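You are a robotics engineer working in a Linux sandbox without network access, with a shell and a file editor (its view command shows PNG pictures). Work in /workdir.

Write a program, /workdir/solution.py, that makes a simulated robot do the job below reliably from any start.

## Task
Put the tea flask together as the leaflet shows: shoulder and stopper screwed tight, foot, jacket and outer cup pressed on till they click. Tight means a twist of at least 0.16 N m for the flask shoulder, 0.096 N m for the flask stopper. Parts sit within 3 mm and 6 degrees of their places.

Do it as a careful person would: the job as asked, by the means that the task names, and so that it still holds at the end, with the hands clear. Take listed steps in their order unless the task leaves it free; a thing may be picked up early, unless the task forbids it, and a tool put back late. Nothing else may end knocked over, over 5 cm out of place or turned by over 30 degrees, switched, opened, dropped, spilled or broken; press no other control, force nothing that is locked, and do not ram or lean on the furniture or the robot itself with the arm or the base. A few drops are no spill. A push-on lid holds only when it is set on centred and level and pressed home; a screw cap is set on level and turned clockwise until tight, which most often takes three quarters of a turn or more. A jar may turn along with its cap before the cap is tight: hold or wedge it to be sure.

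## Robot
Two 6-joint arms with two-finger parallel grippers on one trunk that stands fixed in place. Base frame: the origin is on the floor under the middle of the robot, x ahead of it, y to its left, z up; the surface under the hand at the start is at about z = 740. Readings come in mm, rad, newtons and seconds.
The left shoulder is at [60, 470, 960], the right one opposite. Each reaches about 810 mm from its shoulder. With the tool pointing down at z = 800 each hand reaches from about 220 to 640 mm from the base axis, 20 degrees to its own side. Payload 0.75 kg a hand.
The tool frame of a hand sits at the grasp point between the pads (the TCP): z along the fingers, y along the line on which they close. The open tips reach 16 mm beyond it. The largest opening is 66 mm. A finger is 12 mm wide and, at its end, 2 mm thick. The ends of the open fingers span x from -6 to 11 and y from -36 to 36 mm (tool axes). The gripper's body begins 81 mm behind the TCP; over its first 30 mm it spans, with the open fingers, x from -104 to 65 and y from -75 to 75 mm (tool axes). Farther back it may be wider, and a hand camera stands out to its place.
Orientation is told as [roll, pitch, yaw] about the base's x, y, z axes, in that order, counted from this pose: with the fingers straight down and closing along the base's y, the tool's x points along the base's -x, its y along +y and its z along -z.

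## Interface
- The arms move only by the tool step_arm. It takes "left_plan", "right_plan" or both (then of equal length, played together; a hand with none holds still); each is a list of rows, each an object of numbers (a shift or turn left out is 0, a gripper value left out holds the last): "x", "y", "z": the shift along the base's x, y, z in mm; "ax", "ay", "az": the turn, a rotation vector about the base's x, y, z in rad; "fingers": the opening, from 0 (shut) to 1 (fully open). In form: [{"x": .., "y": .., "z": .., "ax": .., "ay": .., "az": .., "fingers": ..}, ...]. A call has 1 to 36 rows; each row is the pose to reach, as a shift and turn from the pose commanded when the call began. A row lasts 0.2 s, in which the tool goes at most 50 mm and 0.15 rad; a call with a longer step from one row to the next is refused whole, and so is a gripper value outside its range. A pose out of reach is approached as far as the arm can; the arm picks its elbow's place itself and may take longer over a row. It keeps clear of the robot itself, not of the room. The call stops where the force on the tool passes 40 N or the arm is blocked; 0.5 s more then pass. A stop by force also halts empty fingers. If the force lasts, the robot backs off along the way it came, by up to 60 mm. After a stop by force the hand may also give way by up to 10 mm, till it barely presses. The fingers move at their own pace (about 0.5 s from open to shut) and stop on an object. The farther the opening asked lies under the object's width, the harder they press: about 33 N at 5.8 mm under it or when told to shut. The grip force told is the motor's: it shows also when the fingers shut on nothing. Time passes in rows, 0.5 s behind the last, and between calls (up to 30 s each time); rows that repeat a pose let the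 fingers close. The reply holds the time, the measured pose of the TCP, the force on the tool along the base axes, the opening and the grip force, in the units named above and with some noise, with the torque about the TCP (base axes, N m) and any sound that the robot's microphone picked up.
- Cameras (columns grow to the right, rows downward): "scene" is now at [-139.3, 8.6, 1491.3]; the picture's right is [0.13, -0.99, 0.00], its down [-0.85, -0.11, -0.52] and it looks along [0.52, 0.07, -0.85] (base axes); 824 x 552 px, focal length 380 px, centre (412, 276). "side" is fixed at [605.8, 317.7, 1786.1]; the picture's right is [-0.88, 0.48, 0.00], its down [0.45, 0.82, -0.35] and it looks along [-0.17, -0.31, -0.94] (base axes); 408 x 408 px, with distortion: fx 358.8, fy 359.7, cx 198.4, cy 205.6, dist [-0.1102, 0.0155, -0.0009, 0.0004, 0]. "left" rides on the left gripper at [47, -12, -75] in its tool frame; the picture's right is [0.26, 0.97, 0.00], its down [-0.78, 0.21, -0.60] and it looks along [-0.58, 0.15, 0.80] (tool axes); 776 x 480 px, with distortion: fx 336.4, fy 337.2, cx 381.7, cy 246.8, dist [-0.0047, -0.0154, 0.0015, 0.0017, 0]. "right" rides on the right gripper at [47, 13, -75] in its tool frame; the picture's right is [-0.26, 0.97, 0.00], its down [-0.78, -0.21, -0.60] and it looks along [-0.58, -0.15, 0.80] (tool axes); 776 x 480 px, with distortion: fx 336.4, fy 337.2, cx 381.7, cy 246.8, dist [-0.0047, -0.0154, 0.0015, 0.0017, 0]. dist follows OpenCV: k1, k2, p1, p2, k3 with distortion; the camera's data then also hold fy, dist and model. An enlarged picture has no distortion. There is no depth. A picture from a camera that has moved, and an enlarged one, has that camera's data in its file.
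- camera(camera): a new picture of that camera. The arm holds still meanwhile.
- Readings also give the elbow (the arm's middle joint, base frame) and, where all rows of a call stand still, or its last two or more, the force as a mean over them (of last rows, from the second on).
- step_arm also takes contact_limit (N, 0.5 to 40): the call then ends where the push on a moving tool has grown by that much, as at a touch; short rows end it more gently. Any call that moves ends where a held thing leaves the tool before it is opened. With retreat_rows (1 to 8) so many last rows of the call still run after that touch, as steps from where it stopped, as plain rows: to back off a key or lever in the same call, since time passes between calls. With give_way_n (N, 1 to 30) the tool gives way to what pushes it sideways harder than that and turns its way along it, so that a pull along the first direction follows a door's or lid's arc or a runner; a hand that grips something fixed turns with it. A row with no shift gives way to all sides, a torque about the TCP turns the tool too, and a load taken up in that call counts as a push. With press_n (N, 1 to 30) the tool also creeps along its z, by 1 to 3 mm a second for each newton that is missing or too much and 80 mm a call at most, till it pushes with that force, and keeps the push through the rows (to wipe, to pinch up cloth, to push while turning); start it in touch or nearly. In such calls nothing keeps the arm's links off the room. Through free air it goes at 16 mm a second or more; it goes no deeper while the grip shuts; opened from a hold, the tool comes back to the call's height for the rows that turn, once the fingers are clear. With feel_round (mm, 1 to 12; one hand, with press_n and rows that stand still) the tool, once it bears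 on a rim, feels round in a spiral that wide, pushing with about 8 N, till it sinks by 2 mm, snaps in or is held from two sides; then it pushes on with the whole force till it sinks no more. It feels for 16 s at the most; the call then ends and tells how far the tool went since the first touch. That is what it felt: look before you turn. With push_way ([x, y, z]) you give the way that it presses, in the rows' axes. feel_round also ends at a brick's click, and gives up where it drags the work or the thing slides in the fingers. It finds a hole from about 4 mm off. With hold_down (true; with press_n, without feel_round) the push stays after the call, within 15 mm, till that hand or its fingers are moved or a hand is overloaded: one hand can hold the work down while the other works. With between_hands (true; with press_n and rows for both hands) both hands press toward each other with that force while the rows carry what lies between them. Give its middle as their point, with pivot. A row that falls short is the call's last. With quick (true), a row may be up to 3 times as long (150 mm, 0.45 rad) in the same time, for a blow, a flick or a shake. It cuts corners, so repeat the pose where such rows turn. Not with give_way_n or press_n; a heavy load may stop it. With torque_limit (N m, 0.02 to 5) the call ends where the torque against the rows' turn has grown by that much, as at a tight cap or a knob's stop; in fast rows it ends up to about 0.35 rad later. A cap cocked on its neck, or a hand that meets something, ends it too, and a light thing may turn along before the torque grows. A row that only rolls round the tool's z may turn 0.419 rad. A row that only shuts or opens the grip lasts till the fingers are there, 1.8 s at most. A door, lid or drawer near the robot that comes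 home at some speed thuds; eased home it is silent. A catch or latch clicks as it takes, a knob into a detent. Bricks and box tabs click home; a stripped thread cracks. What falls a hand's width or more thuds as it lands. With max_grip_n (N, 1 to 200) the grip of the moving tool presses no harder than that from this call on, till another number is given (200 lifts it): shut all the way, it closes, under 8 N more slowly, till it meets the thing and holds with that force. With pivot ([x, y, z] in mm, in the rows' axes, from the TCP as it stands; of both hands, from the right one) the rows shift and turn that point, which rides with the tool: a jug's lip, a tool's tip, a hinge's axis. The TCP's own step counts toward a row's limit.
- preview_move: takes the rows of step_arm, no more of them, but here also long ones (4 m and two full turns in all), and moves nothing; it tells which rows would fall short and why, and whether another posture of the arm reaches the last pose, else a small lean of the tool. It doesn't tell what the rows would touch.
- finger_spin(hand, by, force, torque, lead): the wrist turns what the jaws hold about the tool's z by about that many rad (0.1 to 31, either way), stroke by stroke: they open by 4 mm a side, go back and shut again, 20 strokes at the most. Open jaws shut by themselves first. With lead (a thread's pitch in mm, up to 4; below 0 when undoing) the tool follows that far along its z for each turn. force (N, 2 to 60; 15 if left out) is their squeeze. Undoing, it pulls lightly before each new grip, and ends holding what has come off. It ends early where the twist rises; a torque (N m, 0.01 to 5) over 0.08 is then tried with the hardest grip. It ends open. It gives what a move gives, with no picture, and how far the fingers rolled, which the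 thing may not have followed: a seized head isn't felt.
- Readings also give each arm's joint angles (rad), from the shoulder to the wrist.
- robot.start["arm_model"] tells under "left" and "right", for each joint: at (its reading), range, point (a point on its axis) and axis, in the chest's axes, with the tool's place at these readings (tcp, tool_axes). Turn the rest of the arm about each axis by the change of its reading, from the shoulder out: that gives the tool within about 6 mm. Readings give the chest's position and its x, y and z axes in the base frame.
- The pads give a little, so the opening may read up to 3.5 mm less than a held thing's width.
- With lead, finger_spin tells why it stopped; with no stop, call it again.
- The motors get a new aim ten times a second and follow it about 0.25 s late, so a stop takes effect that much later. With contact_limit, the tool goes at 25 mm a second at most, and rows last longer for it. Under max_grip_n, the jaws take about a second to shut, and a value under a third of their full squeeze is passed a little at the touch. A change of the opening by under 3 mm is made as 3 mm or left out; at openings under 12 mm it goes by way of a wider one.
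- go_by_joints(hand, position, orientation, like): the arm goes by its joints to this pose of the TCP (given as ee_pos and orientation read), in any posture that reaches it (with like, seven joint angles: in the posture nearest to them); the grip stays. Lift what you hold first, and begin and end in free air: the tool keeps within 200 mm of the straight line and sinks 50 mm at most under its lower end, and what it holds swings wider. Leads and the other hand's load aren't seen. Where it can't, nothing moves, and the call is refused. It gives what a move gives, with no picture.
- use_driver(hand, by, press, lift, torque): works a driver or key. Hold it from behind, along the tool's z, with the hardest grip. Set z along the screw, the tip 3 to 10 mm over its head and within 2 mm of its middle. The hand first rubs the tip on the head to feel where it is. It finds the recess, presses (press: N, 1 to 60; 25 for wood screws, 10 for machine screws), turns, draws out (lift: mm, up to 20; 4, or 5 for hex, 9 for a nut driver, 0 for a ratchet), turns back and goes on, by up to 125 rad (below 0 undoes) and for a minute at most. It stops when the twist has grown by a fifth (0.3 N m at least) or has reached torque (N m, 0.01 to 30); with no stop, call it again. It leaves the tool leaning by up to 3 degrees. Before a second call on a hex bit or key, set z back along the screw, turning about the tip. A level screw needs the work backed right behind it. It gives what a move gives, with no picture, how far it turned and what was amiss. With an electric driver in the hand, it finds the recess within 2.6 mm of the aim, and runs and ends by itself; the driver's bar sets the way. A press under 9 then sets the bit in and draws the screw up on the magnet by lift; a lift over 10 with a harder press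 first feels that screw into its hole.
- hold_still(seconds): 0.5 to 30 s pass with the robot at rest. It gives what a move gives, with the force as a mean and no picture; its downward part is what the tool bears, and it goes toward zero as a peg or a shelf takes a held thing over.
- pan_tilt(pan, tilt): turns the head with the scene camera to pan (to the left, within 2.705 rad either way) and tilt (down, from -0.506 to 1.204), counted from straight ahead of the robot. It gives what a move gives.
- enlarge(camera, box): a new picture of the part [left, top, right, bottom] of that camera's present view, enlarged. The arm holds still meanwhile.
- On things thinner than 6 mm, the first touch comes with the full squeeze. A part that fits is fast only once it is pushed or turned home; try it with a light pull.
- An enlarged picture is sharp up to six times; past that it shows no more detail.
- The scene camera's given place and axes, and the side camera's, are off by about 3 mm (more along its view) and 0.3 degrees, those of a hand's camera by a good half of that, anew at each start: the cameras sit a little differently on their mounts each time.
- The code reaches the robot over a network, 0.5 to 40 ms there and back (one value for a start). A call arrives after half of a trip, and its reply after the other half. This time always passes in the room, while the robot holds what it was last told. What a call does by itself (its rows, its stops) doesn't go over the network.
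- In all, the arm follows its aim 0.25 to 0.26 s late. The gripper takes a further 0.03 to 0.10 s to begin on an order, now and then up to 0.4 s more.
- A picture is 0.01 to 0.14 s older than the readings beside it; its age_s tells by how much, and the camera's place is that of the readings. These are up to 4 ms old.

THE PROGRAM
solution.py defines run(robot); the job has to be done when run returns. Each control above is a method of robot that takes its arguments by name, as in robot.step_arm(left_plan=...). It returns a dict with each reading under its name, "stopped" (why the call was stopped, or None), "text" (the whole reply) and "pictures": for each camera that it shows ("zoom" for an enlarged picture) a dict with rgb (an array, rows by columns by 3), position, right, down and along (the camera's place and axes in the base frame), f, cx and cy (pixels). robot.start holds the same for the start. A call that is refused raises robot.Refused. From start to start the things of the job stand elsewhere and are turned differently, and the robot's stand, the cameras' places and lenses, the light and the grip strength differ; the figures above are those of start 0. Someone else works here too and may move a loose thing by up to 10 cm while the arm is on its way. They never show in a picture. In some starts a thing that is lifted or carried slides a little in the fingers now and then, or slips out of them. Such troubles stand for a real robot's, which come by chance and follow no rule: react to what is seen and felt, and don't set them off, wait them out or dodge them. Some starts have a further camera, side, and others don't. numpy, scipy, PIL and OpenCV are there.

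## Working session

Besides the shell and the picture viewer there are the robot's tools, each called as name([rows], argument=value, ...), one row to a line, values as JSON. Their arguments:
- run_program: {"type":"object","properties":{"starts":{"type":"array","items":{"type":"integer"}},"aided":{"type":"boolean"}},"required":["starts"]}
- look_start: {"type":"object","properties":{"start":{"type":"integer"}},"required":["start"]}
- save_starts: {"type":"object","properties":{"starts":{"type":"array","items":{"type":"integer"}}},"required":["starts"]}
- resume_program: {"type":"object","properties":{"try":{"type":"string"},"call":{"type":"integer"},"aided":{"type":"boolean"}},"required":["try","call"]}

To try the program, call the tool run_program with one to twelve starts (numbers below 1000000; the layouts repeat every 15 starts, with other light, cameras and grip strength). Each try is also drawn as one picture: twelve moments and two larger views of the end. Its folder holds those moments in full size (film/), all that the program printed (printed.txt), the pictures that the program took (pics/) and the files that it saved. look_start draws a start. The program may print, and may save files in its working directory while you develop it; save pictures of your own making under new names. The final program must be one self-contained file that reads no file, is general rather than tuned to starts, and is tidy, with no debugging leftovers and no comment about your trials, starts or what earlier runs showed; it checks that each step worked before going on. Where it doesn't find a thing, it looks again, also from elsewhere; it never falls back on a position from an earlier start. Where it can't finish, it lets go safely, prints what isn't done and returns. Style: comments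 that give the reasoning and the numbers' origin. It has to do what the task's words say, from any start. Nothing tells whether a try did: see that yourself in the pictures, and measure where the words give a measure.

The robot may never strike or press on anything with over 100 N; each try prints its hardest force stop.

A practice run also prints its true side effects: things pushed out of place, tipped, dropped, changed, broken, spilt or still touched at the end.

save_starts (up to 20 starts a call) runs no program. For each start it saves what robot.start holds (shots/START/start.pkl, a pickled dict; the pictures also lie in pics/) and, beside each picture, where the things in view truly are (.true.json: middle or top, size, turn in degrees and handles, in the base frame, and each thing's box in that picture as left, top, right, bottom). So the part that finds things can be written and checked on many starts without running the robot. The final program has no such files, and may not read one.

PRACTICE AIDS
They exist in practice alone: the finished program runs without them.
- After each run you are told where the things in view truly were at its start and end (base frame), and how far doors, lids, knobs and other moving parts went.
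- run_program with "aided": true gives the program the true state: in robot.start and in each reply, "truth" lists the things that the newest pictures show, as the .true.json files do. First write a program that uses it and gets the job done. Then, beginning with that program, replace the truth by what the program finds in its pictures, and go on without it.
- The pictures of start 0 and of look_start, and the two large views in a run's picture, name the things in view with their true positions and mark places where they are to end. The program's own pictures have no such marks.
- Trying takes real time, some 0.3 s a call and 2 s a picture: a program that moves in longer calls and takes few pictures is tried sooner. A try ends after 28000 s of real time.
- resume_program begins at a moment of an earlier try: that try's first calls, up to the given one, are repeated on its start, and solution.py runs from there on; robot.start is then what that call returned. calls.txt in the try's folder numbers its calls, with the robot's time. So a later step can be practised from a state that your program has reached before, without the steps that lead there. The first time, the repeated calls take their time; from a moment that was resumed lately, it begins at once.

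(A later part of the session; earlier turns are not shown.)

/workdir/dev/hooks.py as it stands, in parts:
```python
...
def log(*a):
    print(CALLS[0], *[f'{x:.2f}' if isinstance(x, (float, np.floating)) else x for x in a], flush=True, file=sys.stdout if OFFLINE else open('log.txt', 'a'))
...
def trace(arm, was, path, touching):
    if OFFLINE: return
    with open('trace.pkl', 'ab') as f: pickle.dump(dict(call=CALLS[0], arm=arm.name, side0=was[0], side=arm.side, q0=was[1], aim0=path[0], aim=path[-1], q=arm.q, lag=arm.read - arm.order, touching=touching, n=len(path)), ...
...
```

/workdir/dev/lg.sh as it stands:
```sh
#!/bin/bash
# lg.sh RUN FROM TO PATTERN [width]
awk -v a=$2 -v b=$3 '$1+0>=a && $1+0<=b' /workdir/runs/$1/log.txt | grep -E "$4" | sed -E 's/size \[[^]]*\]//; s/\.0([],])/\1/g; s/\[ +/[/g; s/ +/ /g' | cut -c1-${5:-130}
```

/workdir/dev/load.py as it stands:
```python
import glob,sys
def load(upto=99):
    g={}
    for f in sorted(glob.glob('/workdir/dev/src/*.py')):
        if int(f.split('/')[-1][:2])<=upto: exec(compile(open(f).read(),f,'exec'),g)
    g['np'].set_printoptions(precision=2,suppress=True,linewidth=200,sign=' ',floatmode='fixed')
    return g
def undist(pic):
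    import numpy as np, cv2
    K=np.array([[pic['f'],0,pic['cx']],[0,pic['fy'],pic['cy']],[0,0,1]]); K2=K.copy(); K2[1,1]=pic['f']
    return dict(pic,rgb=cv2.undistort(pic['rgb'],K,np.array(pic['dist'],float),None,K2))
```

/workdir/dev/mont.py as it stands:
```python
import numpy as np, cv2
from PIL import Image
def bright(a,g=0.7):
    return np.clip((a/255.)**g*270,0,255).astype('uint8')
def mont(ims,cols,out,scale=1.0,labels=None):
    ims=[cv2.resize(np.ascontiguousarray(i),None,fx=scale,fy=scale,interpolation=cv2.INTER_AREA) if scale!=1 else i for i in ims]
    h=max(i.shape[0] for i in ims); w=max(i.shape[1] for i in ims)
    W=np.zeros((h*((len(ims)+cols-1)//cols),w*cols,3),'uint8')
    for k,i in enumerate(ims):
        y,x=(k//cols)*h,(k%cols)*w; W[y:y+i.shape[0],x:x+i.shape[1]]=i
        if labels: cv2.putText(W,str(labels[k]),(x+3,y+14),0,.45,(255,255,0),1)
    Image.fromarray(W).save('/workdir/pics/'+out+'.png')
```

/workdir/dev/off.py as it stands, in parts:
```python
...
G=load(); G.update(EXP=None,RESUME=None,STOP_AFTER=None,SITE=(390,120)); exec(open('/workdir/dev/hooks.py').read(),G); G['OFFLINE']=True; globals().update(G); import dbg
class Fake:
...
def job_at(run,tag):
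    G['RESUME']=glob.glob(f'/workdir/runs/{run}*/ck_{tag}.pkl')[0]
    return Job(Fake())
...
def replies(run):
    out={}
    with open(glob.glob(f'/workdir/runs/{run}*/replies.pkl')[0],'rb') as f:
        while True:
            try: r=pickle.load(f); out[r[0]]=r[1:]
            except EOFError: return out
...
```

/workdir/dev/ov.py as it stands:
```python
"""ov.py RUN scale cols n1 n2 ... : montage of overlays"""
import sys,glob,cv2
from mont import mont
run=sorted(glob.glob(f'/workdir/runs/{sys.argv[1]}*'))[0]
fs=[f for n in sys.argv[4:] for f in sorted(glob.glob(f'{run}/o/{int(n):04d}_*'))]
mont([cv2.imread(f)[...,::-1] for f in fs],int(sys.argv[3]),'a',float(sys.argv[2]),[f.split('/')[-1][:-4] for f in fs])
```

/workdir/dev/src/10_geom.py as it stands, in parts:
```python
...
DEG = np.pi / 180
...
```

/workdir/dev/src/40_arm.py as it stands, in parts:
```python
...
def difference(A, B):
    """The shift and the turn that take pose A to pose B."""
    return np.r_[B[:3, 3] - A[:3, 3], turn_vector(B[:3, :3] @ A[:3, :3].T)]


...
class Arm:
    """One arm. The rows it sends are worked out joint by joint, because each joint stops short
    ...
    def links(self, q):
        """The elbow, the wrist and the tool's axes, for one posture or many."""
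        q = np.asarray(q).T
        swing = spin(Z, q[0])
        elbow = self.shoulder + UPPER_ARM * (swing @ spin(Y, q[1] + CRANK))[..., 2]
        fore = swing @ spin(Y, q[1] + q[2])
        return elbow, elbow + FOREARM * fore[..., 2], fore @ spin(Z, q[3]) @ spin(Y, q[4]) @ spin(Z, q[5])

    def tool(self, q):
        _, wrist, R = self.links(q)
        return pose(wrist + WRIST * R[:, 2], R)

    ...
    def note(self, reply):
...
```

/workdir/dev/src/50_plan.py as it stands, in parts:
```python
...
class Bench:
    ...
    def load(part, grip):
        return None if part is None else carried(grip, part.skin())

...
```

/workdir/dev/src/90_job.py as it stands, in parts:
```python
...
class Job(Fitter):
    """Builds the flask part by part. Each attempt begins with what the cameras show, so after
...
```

run_program(starts=[41,16,17,19,22,25,27,28], aided=true)

```text
start 41: the program ran to its end; ended at 2636 s after 1314 calls; force stops 0; side effects: none; picture: runs/029_start41/film.png
truly, at the start (base frame, mm): flask boot middle [464.0, 192.0, 746.0], turned 0.0 degrees; liner cushion middle [468.0, 302.0, 752.0], turned 2.0 degrees; steel liner middle [285.0, 379.0, 764.0], turned 27.0 degrees; carry loop middle [624.0, -208.0, 748.0], turned -75.0 degrees; neck gasket middle [389.0, -38.0, 745.0], turned -117.0 degrees; tea strainer middle [677.0, 119.0, 767.0], turned -156.0 degrees; inner cup middle [496.0, -164.0, 764.0], turned 48.0 degrees; flask foot middle [631.0, 18.0, 755.0], turned -131.0 degrees; flask jacket middle [434.0, 400.0, 772.0], turned 15.0 degrees; flask shoulder middle [560.0, 150.0, 767.0], turned 102.0 degrees; flask stopper middle [466.0, -32.0, 753.0], turned 128.0 degrees; outer cup middle [392.0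, 106.0, 766.0], turned 70.0 degrees; liner block middle [610.0, 240.0, 752.0], turned -90.0 degrees
truly, at the end (base frame, mm): flask boot middle [380.0, 162.0, 746.0], turned -46.0 degrees; liner cushion middle [380.0, 162.0, 772.0], turned 28.0 degrees; steel liner middle [380.0, 163.0, 855.0], turned 3.0 degrees; carry loop middle [394.0, 169.0, 890.0], turned 26.0 degrees; neck gasket middle [380.0, 163.0, 925.0], turned -15.0 degrees; tea strainer middle [380.0, 163.0, 922.0], turned -83.0 degrees; inner cup middle [381.0, 162.0, 958.0], turned 136.0 degrees; flask foot middle [380.0, 162.0, 759.0], turned 174.0 degrees; flask jacket middle [380.0, 162.0, 839.0], turned 121.0 degrees; flask shoulder middle [380.0, 162.0, 933.0], turned -19.0 degrees; flask stopper middle [380.0, 162.0, 964.0], turned 66.0 degrees; outer cup middle [380.0, 162.0, 961.0], turned 152.0 degrees
loop: the left arm did not get there: stopped in row 8 (left hand): the held thing left the tool; the commanded pose is now the measured one
gasket: the gasket does not sit as it should
The flask is together.

start 16: the program ran to its end; ended at 2032 s after 1032 calls; force stops 0; side effects: none; picture: runs/029_start16/film.png
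truly, at the start (base frame, mm): flask boot middle [431.0, 326.0, 746.0], turned -146.0 degrees; liner cushion middle [536.0, 318.0, 752.0], turned 84.0 degrees; steel liner middle [442.0, 207.0, 764.0], turned -98.0 degrees; carry loop middle [319.0, -87.0, 748.0], turned 83.0 degrees; neck gasket middle [619.0, -286.0, 745.0], turned -13.0 degrees; tea strainer middle [513.0, -22.0, 767.0], turned 165.0 degrees; inner cup middle [582.0, 92.0, 764.0], turned 84.0 degrees; flask foot middle [314.0, 475.0, 755.0], turned 27.0 degrees; flask jacket middle [747.0, 315.0, 772.0], turned 88.0 degrees; flask shoulder middle [445.0, 82.0, 767.0], turned -46.0 degrees; flask stopper middle [494.0, -180.0, 753.0], turned 24.0 degrees; outer cup middle [567.0, 532.0, 766.0], turned -168.0 degrees; liner block middle [610.0, 340.0, 752.0], turned -90.0 degrees
truly, at the end (base frame, mm): flask boot middle [349.0, 101.0, 746.0], turned 177.0 degrees; liner cushion middle [350.0, 101.0, 772.0], turned 124.0 degrees; steel liner middle [350.0, 102.0, 855.0], turned 12.0 degrees; carry loop middle [337.0, 110.0, 890.0], turned 146.0 degrees; neck gasket middle [349.0, 101.0, 925.0], turned 133.0 degrees; tea strainer middle [350.0, 101.0, 922.0], turned -97.0 degrees; inner cup middle [349.0, 102.0, 958.0], turned 159.0 degrees; flask foot middle [349.0, 101.0, 759.0], turned 53.0 degrees; flask jacket middle [349.0, 101.0, 839.0], turned 67.0 degrees; flask shoulder middle [349.0, 101.0, 933.0], turned -139.0 degrees; flask stopper middle [349.0, 101.0, 964.0], turned -97.0 degrees; outer cup middle [349.0, 101.0, 961.0], turned -139.0 degrees
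The flask is together.

start 17: the program ran to its end; ended at 2049 s after 1087 calls; force stops 0; side effects: none; picture: runs/029_start17/film.png
truly, at the start (base frame, mm): flask boot middle [542.0, 17.0, 746.0], turned -87.0 degrees; liner cushion middle [691.0, 231.0, 752.0], turned -152.0 degrees; steel liner middle [507.0, 330.0, 764.0], turned 6.0 degrees; carry loop middle [538.0, -223.0, 748.0], turned -89.0 degrees; neck gasket middle [359.0, 5.0, 745.0], turned -47.0 degrees; tea strainer middle [542.0, -91.0, 767.0], turned -10.0 degrees; inner cup middle [264.0, 64.0, 764.0], turned -18.0 degrees; flask foot middle [475.0, 110.0, 755.0], turned 80.0 degrees; flask jacket middle [449.0, 218.0, 772.0], turned 158.0 degrees; flask shoulder middle [451.0, -136.0, 767.0], turned 6.0 degrees; flask stopper middle [607.0, 191.0, 753.0], turned -126.0 degrees; outer cup middle [503.0, 505.0, 766.0], turned 26.0 degrees; flask leaflet middle [765.0, -167.0, 873.0], turned -94.0 degrees
truly, at the end (base frame, mm): flask boot middle [355.0, 165.0, 746.0], turned -87.0 degrees; liner cushion middle [355.0, 165.0, 772.0], turned -93.0 degrees; steel liner middle [355.0, 165.0, 855.0], turned 51.0 degrees; carry loop middle [367.0, 174.0, 890.0], turned 38.0 degrees; neck gasket middle [355.0, 166.0, 925.0], turned 41.0 degrees; tea strainer middle [355.0, 166.0, 922.0], turned -174.0 degrees; inner cup middle [355.0, 165.0, 958.0], turned 26.0 degrees; flask foot middle [355.0, 165.0, 759.0], turned 155.0 degrees; flask jacket middle [355.0, 165.0, 839.0], turned 141.0 degrees; flask shoulder middle [355.0, 165.0, 933.0], turned -54.0 degrees; flask stopper middle [355.0, 165.0, 964.0], turned 115.0 degrees; outer cup middle [355.0, 165.0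, 961.0], turned 54.0 degrees
The flask is together.

start 19: the program ran to its end; ended at 2228 s after 1123 calls; force stops 0; side effects: none; picture: runs/029_start19/film.png
truly, at the start (base frame, mm): flask boot middle [354.0, 171.0, 746.0], turned 64.0 degrees; liner cushion middle [458.0, 477.0, 752.0], turned 122.0 degrees; steel liner middle [396.0, 104.0, 764.0], turned 137.0 degrees; carry loop middle [601.0, -45.0, 748.0], turned -139.0 degrees; neck gasket middle [653.0, 224.0, 745.0], turned 156.0 degrees; tea strainer middle [365.0, -90.0, 767.0], turned -9.0 degrees; inner cup middle [489.0, -266.0, 764.0], turned 36.0 degrees; flask foot middle [518.0, 264.0, 755.0], turned 94.0 degrees; flask jacket middle [316.0, 329.0, 772.0], turned 91.0 degrees; flask shoulder middle [561.0, 121.0, 767.0], turned 22.0 degrees; flask stopper middle [275.0, -102.0, 753.0], turned 138.0 degrees; outer cup middle [756.0, 385.0, 766.0], turned -4.0 degrees
truly, at the end (base frame, mm): flask boot middle [383.0, 143.0, 746.0], turned 65.0 degrees; liner cushion middle [384.0, 144.0, 772.0], turned 169.0 degrees; steel liner middle [383.0, 144.0, 855.0], turned -59.0 degrees; carry loop middle [371.0, 153.0, 890.0], turned 140.0 degrees; neck gasket middle [383.0, 144.0, 925.0], turned -146.0 degrees; tea strainer middle [383.0, 143.0, 922.0], turned 98.0 degrees; inner cup middle [383.0, 143.0, 958.0], turned 157.0 degrees; flask foot middle [383.0, 143.0, 759.0], turned 157.0 degrees; flask jacket middle [383.0, 143.0, 839.0], turned 104.0 degrees; flask shoulder middle [383.0, 143.0, 933.0], turned -83.0 degrees; flask stopper middle [383.0, 143.0, 964.0], turned 32.0 degrees; outer cup middle [383.0, 143.0, 961.0], turned 42.0 degrees
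boot: the liner is not where it was
The flask is together.

start 22: the program ran to its end; ended at 2072 s after 1070 calls; force stops 0; side effects: none; picture: runs/029_start22/film.png
truly, at the start (base frame, mm): flask boot middle [261.0, 274.0, 746.0], turned 25.0 degrees; liner cushion middle [626.0, 110.0, 752.0], turned -178.0 degrees; steel liner middle [538.0, 321.0, 764.0], turned 175.0 degrees; carry loop middle [595.0, -94.0, 748.0], turned 172.0 degrees; neck gasket middle [415.0, 303.0, 745.0], turned -55.0 degrees; tea strainer middle [382.0, 118.0, 767.0], turned -122.0 degrees; inner cup middle [312.0, -147.0, 764.0], turned 7.0 degrees; flask foot middle [480.0, 127.0, 755.0], turned 167.0 degrees; flask jacket middle [628.0, 568.0, 772.0], turned 18.0 degrees; flask shoulder middle [452.0, -101.0, 767.0], turned -5.0 degrees; flask stopper middle [635.0, -241.0, 753.0], turned -128.0 degrees; outer cup middle [508.0, 428.0, 766.0], turned -137.0 degrees; liner block middle [610.0, 340.0, 752.0], turned -90.0 degrees
truly, at the end (base frame, mm): flask boot middle [349.0, 150.0, 746.0], turned 21.0 degrees; liner cushion middle [348.0, 150.0, 772.0], turned -100.0 degrees; steel liner middle [348.0, 150.0, 855.0], turned 34.0 degrees; carry loop middle [360.0, 160.0, 890.0], turned 43.0 degrees; neck gasket middle [348.0, 151.0, 925.0], turned 6.0 degrees; tea strainer middle [349.0, 150.0, 922.0], turned -34.0 degrees; inner cup middle [348.0, 150.0, 958.0], turned 25.0 degrees; flask foot middle [349.0, 150.0, 759.0], turned -119.0 degrees; flask jacket middle [349.0, 150.0, 839.0], turned 122.0 degrees; flask shoulder middle [349.0, 150.0, 933.0], turned -65.0 degrees; flask stopper middle [349.0, 150.0, 964.0], turned -175.0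 degrees; outer cup middle [349.0, 150.0, 961.0], turned -93.0 degrees
cushion: the left arm did not get there: stopped in row 9 (left hand): the held thing left the tool; the commanded pose is now the measured one
The flask is together.

start 25: the program ran to its end; ended at 1691 s after 798 calls; force stops 0; side effects: none; picture: runs/029_start25/film.png
truly, at the start (base frame, mm): flask boot middle [440.0, 186.0, 746.0], turned -119.0 degrees; liner cushion middle [516.0, 545.0, 752.0], turned -125.0 degrees; steel liner middle [464.0, 382.0, 764.0], turned -98.0 degrees; carry loop middle [634.0, 148.0, 748.0], turned 25.0 degrees; neck gasket middle [425.0, -106.0, 745.0], turned 76.0 degrees; tea strainer middle [555.0, 329.0, 767.0], turned 129.0 degrees; inner cup middle [463.0, -27.0, 764.0], turned -130.0 degrees; flask foot middle [401.0, 492.0, 755.0], turned -123.0 degrees; flask jacket middle [745.0, 434.0, 772.0], turned 89.0 degrees; flask shoulder middle [633.0, -189.0, 767.0], turned -47.0 degrees; flask stopper middle [605.0, -2.0, 753.0], turned -168.0 degrees; outer cup middle [397.0, 646.0, 766.0], turned 69.0 degrees; liner block middle [610.0, 440.0, 752.0], turned -90.0 degrees
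truly, at the end (base frame, mm): flask boot middle [383.0, 130.0, 746.0], turned -127.0 degrees; liner cushion middle [383.0, 130.0, 772.0], turned -97.0 degrees; steel liner middle [383.0, 130.0, 855.0], turned 17.0 degrees; carry loop middle [396.0, 136.0, 890.0], turned 28.0 degrees; neck gasket middle [383.0, 131.0, 925.0], turned -152.0 degrees; tea strainer middle [384.0, 130.0, 922.0], turned -160.0 degrees; inner cup middle [463.0, -27.0, 764.0], turned -130.0 degrees; flask foot middle [383.0, 130.0, 759.0], turned -93.0 degrees; flask jacket middle [383.0, 130.0, 839.0], turned 111.0 degrees; flask shoulder middle [383.0, 130.0, 939.0], turned 101.0 degrees; flask stopper middle [605.0, -2.0, 753.0], turned -168.0 degrees; outer cup middle [397.0, 646.0, 766.0], turned 69.0 degrees; liner block middle [610.0, 440.0, 752.0], turned -90.0 degrees
liner: the left arm did not get there: stopped in row 18 (left hand): the held thing left the tool; the commanded pose is now the measured one
shoulder: the jacket is not where it was
shoulder: the jacket is not where it was
shoulder: the hands have no room to work on the shoulder
shoulder: the hands have no room to work on the shoulder
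shoulder: the jacket is not where it was
shoulder: the jacket is not where it was
shoulder: the jacket is not where it was
shoulder: the hands have no room to work on the shoulder
Not put in: shoulder, stopper, inner cup, outer cup

start 27: the program ran to its end; ended at 2378 s after 1177 calls; force stops 2, the hardest at 40 N; side effects: none; picture: runs/029_start27/film.png
truly, at the start (base frame, mm): flask boot middle [607.0, 221.0, 746.0], turned -88.0 degrees; liner cushion middle [380.0, 414.0, 752.0], turned 147.0 degrees; steel liner middle [547.0, 209.0, 763.0], turned -11.0 degrees; carry loop middle [517.0, -235.0, 748.0], turned 7.0 degrees; neck gasket middle [560.0, 95.0, 745.0], turned 36.0 degrees; tea strainer middle [338.0, 145.0, 767.0], turned 39.0 degrees; inner cup middle [446.0, -48.0, 764.0], turned -172.0 degrees; flask foot middle [479.0, 437.0, 755.0], turned 132.0 degrees; flask jacket middle [461.0, 294.0, 772.0], turned 178.0 degrees; flask shoulder middle [403.0, -173.0, 767.0], turned -26.0 degrees; flask stopper middle [599.0, -152.0, 753.0], turned -94.0 degrees; outer cup middle [650.0, 457.0, 766.0], turned -93.0 degrees
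truly, at the end (base frame, mm): flask boot middle [372.0, 121.0, 746.0], turned -101.0 degrees; liner cushion middle [372.0, 121.0, 772.0], turned -172.0 degrees; steel liner middle [372.0, 121.0, 855.0], turned 67.0 degrees; carry loop middle [384.0, 130.0, 890.0], turned 38.0 degrees; neck gasket middle [371.0, 122.0, 925.0], turned 106.0 degrees; tea strainer middle [371.0, 121.0, 922.0], turned 133.0 degrees; inner cup middle [373.0, 122.0, 958.0], turned -95.0 degrees; flask foot middle [372.0, 121.0, 759.0], turned -171.0 degrees; flask jacket middle [372.0, 121.0, 839.0], turned 92.0 degrees; flask shoulder middle [372.0, 121.0, 933.0], turned -104.0 degrees; flask stopper middle [372.0, 121.0, 964.0], turned -138.0 degrees; outer cup middle [372.0, 121.0, 961.0], turned 102.0 degrees
foot: the foot is not where it was
gasket: the gasket cannot be made out at the flask
gasket: the left arm did not get there: stopped in row 4 (left hand): the force on the tool passed its limit at 40 N (the readings are from after the stop); the commanded pose is now the measured one
gasket: the left arm did not get there: stopped in row 5 (left hand): the force on the tool passed its limit at 40 N (the readings are from after the stop); the commanded pose is now the measured one
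The flask is together.

start 28: the program ran to its end; ended at 1958 s after 1069 calls; force stops 0; side effects: none; picture: runs/029_start28/film.png
truly, at the start (base frame, mm): flask boot middle [508.0, 278.0, 746.0], turned -114.0 degrees; liner cushion middle [723.0, 401.0, 752.0], turned 52.0 degrees; steel liner middle [395.0, 320.0, 764.0], turned 67.0 degrees; carry loop middle [580.0, -39.0, 748.0], turned -57.0 degrees; neck gasket middle [581.0, -153.0, 745.0], turned 134.0 degrees; tea strainer middle [574.0, 111.0, 767.0], turned 17.0 degrees; inner cup middle [471.0, -76.0, 764.0], turned -11.0 degrees; flask foot middle [624.0, 200.0, 755.0], turned -53.0 degrees; flask jacket middle [401.0, 407.0, 772.0], turned -34.0 degrees; flask shoulder middle [359.0, 170.0, 767.0], turned -167.0 degrees; flask stopper middle [453.0, 109.0, 753.0], turned -29.0 degrees; outer cup middle [468.0, 578.0, 766.0], turned 47.0 degrees; liner block middle [610.0, 390.0, 752.0], turned -90.0 degrees
truly, at the end (base frame, mm): flask boot middle [340.0, 163.0, 746.0], turned -139.0 degrees; liner cushion middle [340.0, 163.0, 772.0], turned 97.0 degrees; steel liner middle [340.0, 163.0, 855.0], turned -4.0 degrees; carry loop middle [353.0, 170.0, 890.0], turned 30.0 degrees; neck gasket middle [339.0, 163.0, 925.0], turned -60.0 degrees; tea strainer middle [340.0, 163.0, 922.0], turned 89.0 degrees; inner cup middle [340.0, 162.0, 958.0], turned 94.0 degrees; flask foot middle [340.0, 163.0, 759.0], turned 7.0 degrees; flask jacket middle [340.0, 163.0, 839.0], turned 105.0 degrees; flask shoulder middle [340.0, 163.0, 933.0], turned 102.0 degrees; flask stopper middle [340.0, 163.0, 964.0], turned -119.0 degrees; outer cup middle [340.0, 163.0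, 961.0], turned 77.0 degrees
The flask is together.
```

```bash
cd /workdir/dev; grep -nE "TROUBLE|checkpoint shoulder" ../runs/029_start25/log.txt | cut -c1-100; ./lg.sh 029_start25 690 735 "sight|landed|miss|TROUBLE|ferry" 150 | tail -22; ls ../runs/029_start25/o | grep sight_jacket | tail -12 | tr '\n' ' '
```

```text
113:149 TROUBLE liner the left arm did not get there: stopped in row 18 (left hand): the held thing 
401:552 ==== checkpoint shoulder sim 1024.2 real 2233 cpu 309
451:625 TROUBLE shoulder the jacket is not where it was
453:641 ==== checkpoint shoulder sim 1232.5 real 2708 cpu 378
466:659 TROUBLE shoulder the jacket is not where it was
469:675 ==== checkpoint shoulder sim 1331.2 real 2927 cpu 421
470:678 TROUBLE shoulder the hands have no room to work on the shoulder
473:686 ==== checkpoint shoulder sim 1345.2 real 2956 cpu 433
474:687 TROUBLE shoulder the hands have no room to work on the shoulder
477:695 ==== checkpoint shoulder sim 1357.2 real 2981 cpu 444
490:712 TROUBLE shoulder the jacket is not where it was
492:728 ==== checkpoint shoulder sim 1471.7 real 3227 cpu 502
505:747 TROUBLE shoulder the jacket is not where it was
507:763 ==== checkpoint shoulder sim 1579.6 real 3457 cpu 558
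520:779 TROUBLE shoulder the jacket is not where it was
523:795 ==== checkpoint shoulder sim 1678.5 real 3654 cpu 602
524:796 TROUBLE shoulder the hands have no room to work on the shoulder
703 sight left shoulder [-4.90 0.25 -0.12] [-0.87 -0.84 -2.45] support 0.89
703 miss 51.50 [3.09 -0.61 0.31] 1.20
703 miss 22.50 [3.09 -0.61 -28.69] 1.20
705 sight left shoulder [1.38 1.41 0.78] [-0.73 0.28 0.33] support 0.85
705 miss 22.50 [-1.72 -1.20 0.07] 0.85
705 miss 0 [-1.72 -1.20 -22.43] 0.85
708 sight left shoulder [-0.28 -2.32 -0.45] [0.87 -0.24 0.19] support 0.85
708 miss 0 [0.46 -0.79 -0.99] 0.83
712 sight right jacket [-5.74 14.00 4.32] [5.53 -3.31 3.66] support 0.34
712 TROUBLE shoulder the jacket is not where it was
0226_sight_jacket.jpg 0231_sight_jacket.jpg 0234_sight_jacket.jpg 0259_sight_jacket.jpg 0261_sight_jacket.jpg 0265_sight_jacket.jpg 0267_sight_jacket.jpg 0625_sight_jacket.jpg 0659_sight_jacket.jpg 0712_sight_jacket.jpg 0747_sight_jacket.jpg 0779_sight_jacket.jpg 
```

```bash
cd /workdir/dev && grep -E "TROUBLE|checkpoint (gasket|strainer)" ../runs/029_start27/log.txt ../runs/029_start41/log.txt | cut -c1-120
```

```text
../runs/029_start27/log.txt:83 TROUBLE foot the foot is not where it was
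../runs/029_start27/log.txt:426 ==== checkpoint gasket sim 722.4 real 1468 cpu 164
../runs/029_start27/log.txt:480 TROUBLE gasket the gasket cannot be made out at the flask
../runs/029_start27/log.txt:496 ==== checkpoint gasket sim 858.6 real 1900 cpu 215
../runs/029_start27/log.txt:524 TROUBLE gasket the left arm did not get there: stopped in row 4 (left hand): the force o
../runs/029_start27/log.txt:540 ==== checkpoint gasket sim 944.6 real 2097 cpu 236
../runs/029_start27/log.txt:568 TROUBLE gasket the left arm did not get there: stopped in row 5 (left hand): the force o
../runs/029_start27/log.txt:584 ==== checkpoint gasket sim 1031.0 real 2292 cpu 253
../runs/029_start27/log.txt:620 ==== checkpoint strainer sim 1106.5 real 2526 cpu 272
../runs/029_start41/log.txt:553 TROUBLE loop the left arm did not get there: stopped in row 8 (left hand): the held thin
../runs/029_start41/log.txt:623 ==== checkpoint gasket sim 1232.2 real 2562 cpu 439
../runs/029_start41/log.txt:726 TROUBLE gasket the gasket does not sit as it should
../runs/029_start41/log.txt:745 ==== checkpoint gasket sim 1509.2 real 3254 cpu 564
../runs/029_start41/log.txt:779 ==== checkpoint strainer sim 1613.4 real 3507 cpu 608
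```

```bash
cd /workdir/dev && python3 ov.py 029_start25 0.8 2 625 659 747 779
```

```text
(no output)
```

View /workdir/pics/a.png

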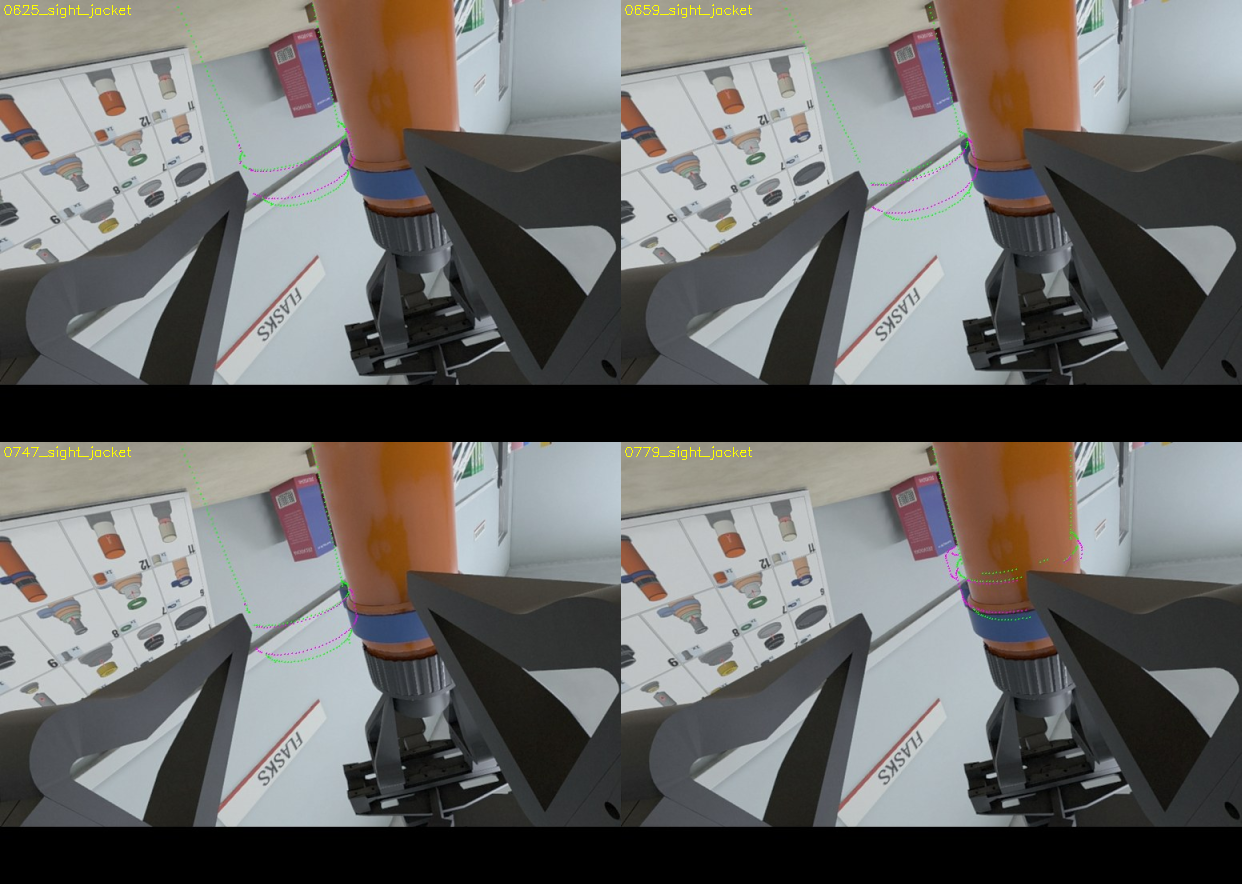

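```bash
cd /workdir/dev && ls -la ../runs/029_start25/replies.pkl; grep -h "sight right jacket" -m1 ../runs/02[789]_start*/log.txt | cut -c1-110; cat > a_.py <<'E'
from off import *
for r in sorted(glob.glob('/workdir/runs/02[89]_start*')):
    r=r.split('/')[-1]
    try: j=job_at(r+'/','shoulder')
    except Exception as e: continue
    E=np.array(j.right.errors); L=np.array(j.left.errors)
    f=lambda E: (len(E),np.median(E,0)[:3].round(0),(np.median(E,0)[3:]/DEG).round(1)) if len(E) else None
    print(r,'R',*(f(E) or []),'L',*f(L))
E
python3 a_.py; ./lg.sh 029_start25 0 625 "sight right|ferry" 120 | head -20
```

```text
-rw-r--r-- 1 agent agent 146817171 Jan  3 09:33 ../runs/029_start25/replies.pkl
832 sight right jacket [16.33 -7.58  0.02] [ 2.14  1.83 -6.25] support 0.98
654 sight right jacket [-12.63   3.67  -0.84] [ 0.67 -0.61  4.16] support 0.96
793 sight right jacket [  9.53   4.36 -13.21] [-0.57 -1.59  0.87] support 0.93
1021 sight right jacket [-6.81  1.02 -4.66] [0.75 0.88 3.31] support 0.91
978 sight right jacket [-2.63  2.56 -0.81] [ 0.29 -3.70 -2.58] support 0.96
742 sight right jacket [-7.97  1.32 -2.67] [ 1.16 -0.81  2.19] support 0.97
672 sight right jacket [-9.45  2.32 -2.70] [ 1.78 -0.47 -1.17] support 0.96
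602 sight right jacket [ 5.97 -1.01 -1.12] [ 0.69 -0.39 -1.68] support 0.92
634 sight right jacket [-0.99 -0.79 -0.43] [ 1.72  0.40 -1.50] support 0.94
761 sight right jacket [ 4.30 -3.99 -0.87] [ 0.69 -0.21 -2.34] support 0.95
717 sight right jacket [-1.18 -5.65 -0.87] [-0.01 -2.59  2.05] support 0.95
655 sight right jacket [-7.67  7.34 -8.80] [-0.53 -3.10  3.13] support 0.93
746 sight right jacket [ 1.07  0.48 -0.35] [ 0.02 -3.95 -1.17] support 0.95
638 sight right jacket [-4.60  1.54  0.35] [ 1.28 -0.23  2.94] support 0.96
701 sight right jacket [  8.58  -0.09 -10.36] [ 0.24 -1.50 -2.28] support 0.93
649 sight right jacket [-2.28  0.03 -1.68] [0.50 0.81 4.17] support 0.96
658 sight right jacket [-8.31  1.87 -2.35] [1.20 0.80 3.47] support 0.96
625 sight right jacket [-8.70  6.01  5.25] [ 4.27 -2.94  3.55] support 0.29
743 sight right jacket [-8.88  3.26 -3.04] [ 0.65 -1.09  4.39] support 0.93
684 sight right jacket [ 10.34   2.07 -11.43] [ 0.19 -1.69  1.18] support 0.96
904 sight right jacket [ 1.06  1.18 -3.68] [ 1.55 -1.01  1.14] support 0.96
19 ferry boot left lean 0.00 [433.18 189.14 746.50] -> [380.00 140.00 740.00]
211 ferry jacket left lean 34.00 [735.01 434.13 771.65] -> [425.23 538.99 770.97]
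322 ferry loop left lean 22.00 [610.08 144.52 748.00] -> [448.00 350.00 740.00]
405 ferry gasket right lean 0.00 [415.98 -100.47 745.00] -> [360.00 -68.00 740.00]
410 sight right gasket [-4.30 -1.65 5.29] [3.26 4.33 -0.13] support 0.97
412 sight right gasket [-0.84 0.59 -0.57] [0.22 -0.43 0.10] support 0.99
414 sight right gasket [0.22 0.15 0.02] [0.08 0.56 0.01] support 0.96
416 sight right gasket [0.41 0.06 0.55] [0.11 0.40 -0.00] support 0.97
553 ferry shoulder right lean 22.00 [620.13 -182.84 767.00] -> [272.00 -2.00 740.00]
559 sight right shoulder [3.53 1.09 2.71] [-0.60 -0.05 -0.46] support 0.84
561 sight right shoulder [-1.25 -1.05 0.07] [0.38 0.06 0.05] support 0.82
566 sight right shoulder [-1.11 0.03 -0.02] [0.08 -0.16 0.16] support 0.85
625 sight right jacket [-8.70 6.01 5.25] [4.27 -2.94 3.55] support 0.29
```

```bash
cd /workdir/dev && cat > a_.py <<'E'
from off import *
for r in sorted(glob.glob('/workdir/runs/02[89]_start*/ck_shoulder.pkl')):
    G['RESUME']=r; 
    try: j=Job(Fake())
    except Exception as e: print(r,repr(e)[:100]); continue
    E=np.array(j.right.errors); L=np.array(j.left.errors)
    f=lambda E: (len(E),np.median(E,0)[:3].round(0).astype(int),(np.median(E,0)[3:]/DEG).round(1).tolist()) if len(E) else None
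    print(r.split('/')[3],'R',*(f(E) or []),'L',*f(L))
E
python3 a_.py;  ./lg.sh 029_start25 590 625 "inspect" 250 | cut -d' ' -f1-3,19-28 | head; ./lg.sh 029_start25 0 625 "inspect" 250 | cut -d' ' -f1-3,19-28 | head -3
```

```text
028_start15 R 3 [ 3  4  1] [0.0, -0.8, 0.7] L 11 [ 5  2 -3] [-1.2, 1.6, -0.1]
028_start18 R 1 [ 1  5  0] [-1.6, 0.5, 1.8] L 12 [ 0  3 -1] [-0.9, -0.3, 0.4]
028_start20 R 1 [-10  10  -1] [-1.3, 0.1, -1.0] L 12 [-10   2  -1] [-0.0, -1.6, 0.7]
028_start23 R 1 [-3 -2  0] [-1.4, 0.5, 4.9] L 16 [-5 -6 -1] [-0.2, -1.4, 0.2]
028_start24 R 3 [-1  4 -1] [0.3, -0.7, -0.5] L 12 [-2 -2  1] [1.8, -0.1, -1.3]
028_start29 R 2 [ 7  1 -3] [2.6, 2.4, -1.7] L 12 [ 6  0 -2] [-3.4, 0.8, 0.9]
028_start6 R 1 [-3  4  0] [-0.3, -0.1, -0.4] L 15 [ 1  6 -2] [1.2, 2.1, -1.8]
029_start16 R 2 [-2  7  0] [-0.7, -0.5, -1.2] L 11 [-2  6 -1] [0.7, 1.1, -2.4]
029_start17 R 2 [ 7  5  1] [-0.8, 2.6, -0.3] L 13 [  4  11   1] [3.5, 1.3, -2.3]
029_start19 R 1 [-4  5 -4] [0.8, 0.9, -2.9] L 10 [ 0  0 -2] [-0.9, 1.0, 0.1]
029_start22 R 1 [-4  6  0] [1.1, 0.3, -4.4] L 13 [ 0  5 -1] [1.6, 0.7, -1.3]
029_start25 R 2 [-10   3   3] [-5.0, 0.8, 0.8] L 17 [-8  0 -1] [0.4, -1.5, 2.4]
029_start27 R 1 [-7  3 -1] [2.7, -0.7, -0.7] L 12 [-4 -4 -2] [-1.7, -1.0, 2.2]
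029_start28 R 2 [-2 -1 -6] [0.6, 4.2, -5.8] L 13 [-3  0 -1] [-0.2, -0.7, 0.2]
029_start41 R 1 [-5 -6 -1] [0.1, -0.4, 2.6] L 18 [ 0  1 -2] [4.3, 2.8, -3.5]
607 inspect shoulder -4.76 -2.40] [3.33 0.83 -5.14] [0.88 0.93 0.89 0.93] [129
610 inspect shoulder 1.54 0.39] [-0.20 0.03 -0.46] [0.81 0.95 0.90 0.92] [176
613 inspect shoulder 1.30 0.98] [-0.32 0.11 -0.22] [0.85 0.97 0.93 0.91] [166
622 inspect shoulder -0.45 -0.29] [0.14 -0.12 -0.14] [0.73 0.96 0.94 0.89] [167
68 inspect foot -6.68 6.43] [1.49 2.77 -3.12] [0.96 0.96 0.91 0.81] [106
71 inspect foot 1.51 0.24] [0.42 0.33 0.39] [0.97 0.89 0.86 0.82] [147
74 inspect foot 0.19 0.01] [0.22 0.32 0.02] [0.98 0.89 0.85 0.81] [149
```

```bash
cd /workdir/dev && cat > a_.py <<'E'
from off import *
D={}
for d in sorted(glob.glob('/workdir/runs/02[89]_start*')):
    r=d.split('/')[-1]
    if not os.path.exists(d+'/replies.pkl'): print('no',r); continue
    def loadall(p):
        with open(p,'rb') as f:
            while True:
                try: yield pickle.load(f)
                except EOFError: return
    arms={h:Arm(Fake(),h) for h in ('left','right')}
    R={x[0]:{k:v for k,v in x[3].items() if k not in('pictures','truth')} for x in loadall(d+'/replies.pkl') if x[1]=='step_arm'}
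    T=list(loadall(d+'/trace.pkl')); S=[]
    for l in open(d+'/log.txt'):
        w=l.split()
        if w[1]=='gripped' or (w[1]=='landed'):
            t=[t for t in T if t['call']<=int(w[0])][-1]; a=arms[t['arm']]; a.note(R[t['call']])
            S.append((t['arm'],w[1]+' '+w[2],a.read,t['q'],int(w[0])))
    for c in glob.glob(d+'/ck_*.pkl'):
        s=pickle.load(open(c,'rb'))
        if s['watching'] is not None: a=s['arms'][1]; S.append(('right','watch',a['read'],a['read']+a['offset'],s['calls']))
    D[r]=sorted(S,key=lambda s:s[4])
pickle.dump(D,open('errs.pkl','wb'))
for r in ('029_start25','029_start27','028_start29'):
  print(r)
  for h,tag,read,q,c in D[r]:
    if h=='right' or (r!='029_start25' and ('jacket' in tag or 'liner' in tag or 'cush' in tag)):
        a=arms[h]; e=difference(a.tool(read),a.tool(q)); W=a.links(np.r_[read[:5],0])[2]
        print(' ',h[0],tag[:14].ljust(14),read.round(1).tolist(),e[:3].round().astype(int),(e[3:]@W/DEG).round(1).tolist())
E
python3 a_.py
```

```text
029_start25
  r watch          [1.1, 0.6, 1.8, 0.3, -0.1, -0.3] [ 8 -6  7] [0.5, 0.2, 5.0]
  r watch          [1.1, 0.5, 1.7, -0.1, 0.3, 0.1] [ 4 -4  6] [-1.8, -0.1, 5.0]
  r watch          [1.1, 0.5, 1.8, -0.7, 0.0, 0.7] [ 6 -6  4] [0.3, -0.9, 5.5]
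  r watch          [1.1, 0.3, 1.7, -0.0, 0.4, 0.1] [ 3 -6  5] [-2.0, -0.7, 4.9]
  r gripped gasket [0.9, 0.9, 1.3, -0.1, 1.0, 0.1] [-11   3   2] [-5.3, 0.4, 0.5]
  r watch          [1.1, 0.3, 1.6, -0.2, 0.4, 0.2] [-2 -3  4] [-0.4, -0.4, 6.5]
  r gripped should [0.4, 1.0, 0.9, 0.2, 0.9, -0.7] [-8  2  4] [-4.3, 1.2, 1.2]
029_start27
  r watch          [1.1, 0.6, 1.9, 0.2, -0.1, -0.2] [-12   7   3] [-1.3, 0.7, -3.0]
  l gripped cushio [-0.2, 0.4, 2.2, -0.0, 0.6, 0.0] [-3 -3 -2] [-1.0, -1.0, 1.2]
  l landed cushion [-0.8, 0.7, 1.5, -0.0, 1.0, -1.4] [-6 -4  0] [-1.3, -2.2, 1.3]
  r watch          [1.1, 0.5, 1.9, 0.5, -0.1, -0.5] [-11   6   3] [-1.1, 0.9, -3.0]
  l gripped liner  [-0.6, 1.0, 0.9, 0.2, 1.4, 1.1] [-5 -5 -1] [-0.4, -1.0, 2.5]
  l landed liner   [-0.6, 0.5, 2.3, 0.5, -1.0, -0.2] [-16 -11   3] [-0.4, -0.5, 0.5]
  r watch          [1.1, 0.5, 1.9, 1.0, -0.0, -0.9] [-10   6   0] [-0.5, 0.6, -3.0]
  l gripped jacket [-0.2, 0.6, 1.8, -0.4, 0.8, -1.5] [-6 -3 -3] [-1.9, -0.2, 2.6]
  l landed jacket  [-0.6, 0.5, 2.3, 0.7, -1.0, -0.2] [-16 -10   3] [-0.9, -0.4, 0.5]
  r watch          [1.1, 0.5, 1.9, -1.2, 0.0, 1.2] [-15   7  -1] [-0.5, -1.4, -2.8]
  r gripped loop   [0.4, 1.0, 1.1, 0.0, 1.1, 0.2] [-7  3 -1] [2.6, -0.7, -0.8]
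  r watch          [1.1, 0.2, 1.8, -0.0, 0.4, 0.0] [-9  5  1] [-0.1, -0.4, -2.3]
  r watch          [1.1, 0.2, 1.7, 0.0, 0.4, 0.0] [-10   5   1] [0.3, -0.5, -2.1]
  r gripped should [0.7, 0.6, 1.7, 0.0, 0.9, 0.2] [-5  4 -3] [1.7, 0.9, -1.1]
  r gripped jacket [1.0, 0.9, 1.5, -0.4, -0.7, 0.3] [-20  11  -1] [-1.8, -2.3, -2.2]
  r watch          [1.1, 0.2, 1.8, -0.0, 0.3, 0.1] [-11   4   0] [-0.0, -1.0, -2.4]
  r gripped stoppe [0.5, 1.1, 0.8, 0.1, 1.0, -0.0] [-8  5  0] [2.5, 1.3, -1.9]
  r gripped jacket [1.1, 0.8, 1.5, -0.0, -0.5, 0.0] [-18  11   0] [-1.4, -2.1, -1.5]
  r watch          [1.1, 0.2, 1.7, 0.0, 0.5, 0.0] [-10   6   2] [0.7, 0.0, -2.4]
  r gripped inner  [0.8, 1.0, 0.8, 0.1, 1.3, -0.0] [-8  4 -1] [2.6, -0.3, -1.8]
  r watch          [1.1, 0.1, 1.7, 0.0, 0.6, 0.0] [-10   3   2] [0.8, -0.5, -2.2]
028_start29
  r watch          [1.0, 0.6, 1.8, -1.5, -0.3, 1.2] [ 1  7 -3] [-0.3, 3.8, -4.0]
  l gripped cushio [-0.4, 0.6, 1.6, -0.1, 0.9, 0.0] [ 6  0 -2] [-3.2, 0.6, 1.6]
  l landed cushion [-0.8, 0.5, 1.8, -0.0, 0.8, -1.5] [ 6  0 -1] [-2.6, -0.5, 1.5]
  r watch          [1.0, 0.5, 1.8, 1.5, 0.3, -1.8] [-10  12  -1] [0.7, 0.2, -3.9]
  l gripped liner  [-0.3, 0.5, 2.1, 0.5, 0.9, 0.6] [ 11   3   1] [-3.3, 0.2, 0.3]
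  l landed liner   [-0.9, 0.2, 2.5, -0.1, -0.6, 0.1] [ -4 -11  -4] [-0.8, 0.1, -1.2]
  r watch          [1.2, 0.5, 1.7, -0.1, 0.3, 0.1] [ 0  7 -3] [1.5, 2.7, -4.2]
  l gripped jacket [-0.4, 1.1, 0.8, 0.2, 0.5, -2.0] [ 4 -6 -1] [-2.6, -0.3, 0.7]
  l gripped jacket [-0.3, 0.5, 2.0, 0.3, 0.8, 1.0] [ 8  2  0] [-3.0, 0.9, -0.8]
  l landed jacket  [-0.4, 0.7, 1.9, -1.4, 1.4, 2.6] [-11  -2  -7] [-4.5, 0.6, -2.3]
  r watch          [1.2, 0.5, 1.7, -0.1, 0.3, 0.1] [ 0  7 -3] [1.8, 2.9, -4.4]
  r gripped loop   [1.0, 0.9, 1.2, 0.0, 1.1, 0.0] [ 9  0 -2] [2.2, 2.2, -0.8]
  r watch          [1.2, 0.2, 1.8, -0.0, 0.3, 0.1] [ 1  4 -7] [1.5, 1.3, -5.0]
  r watch          [1.2, 0.2, 1.7, -0.0, 0.4, 0.0] [ 1  5 -6] [1.8, 1.5, -4.7]
  r gripped strain [0.7, 0.9, 1.0, 0.1, 0.8, -0.0] [ 5  2 -4] [3.0, 2.5, -2.7]
  r watch          [1.2, 0.2, 1.7, 0.0, 0.4, 0.0] [ 0  6 -6] [2.1, 1.8, -4.3]
  r gripped jacket [1.0, 0.9, 1.5, -0.4, -0.7, 0.4] [-3  9 -9] [0.6, 0.6, -5.5]
  r watch          [1.2, 0.2, 1.8, -0.0, 0.3, 0.1] [ 0  4 -5] [1.1, 1.9, -4.9]
  r gripped stoppe [0.4, 0.8, 1.4, 0.1, 0.9, -0.8] [ 7  1 -2] [2.5, 2.9, -2.9]
  r gripped jacket [1.1, 0.8, 1.6, -0.4, -0.7, 0.3] [-3  9 -9] [-0.6, -0.7, -5.0]
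  r watch          [1.2, 0.2, 1.7, -0.0, 0.4, 0.1] [ 1  3 -4] [1.5, 2.1, -4.8]
  r gripped inner  [0.8, 0.6, 1.7, 0.1, 0.8, 0.0] [ 7 -2 -2] [2.2, 1.9, -3.0]
  r watch          [1.2, 0.2, 1.6, 0.0, 0.5, 0.1] [ 2  3 -3] [1.7, 2.1, -4.6]
```

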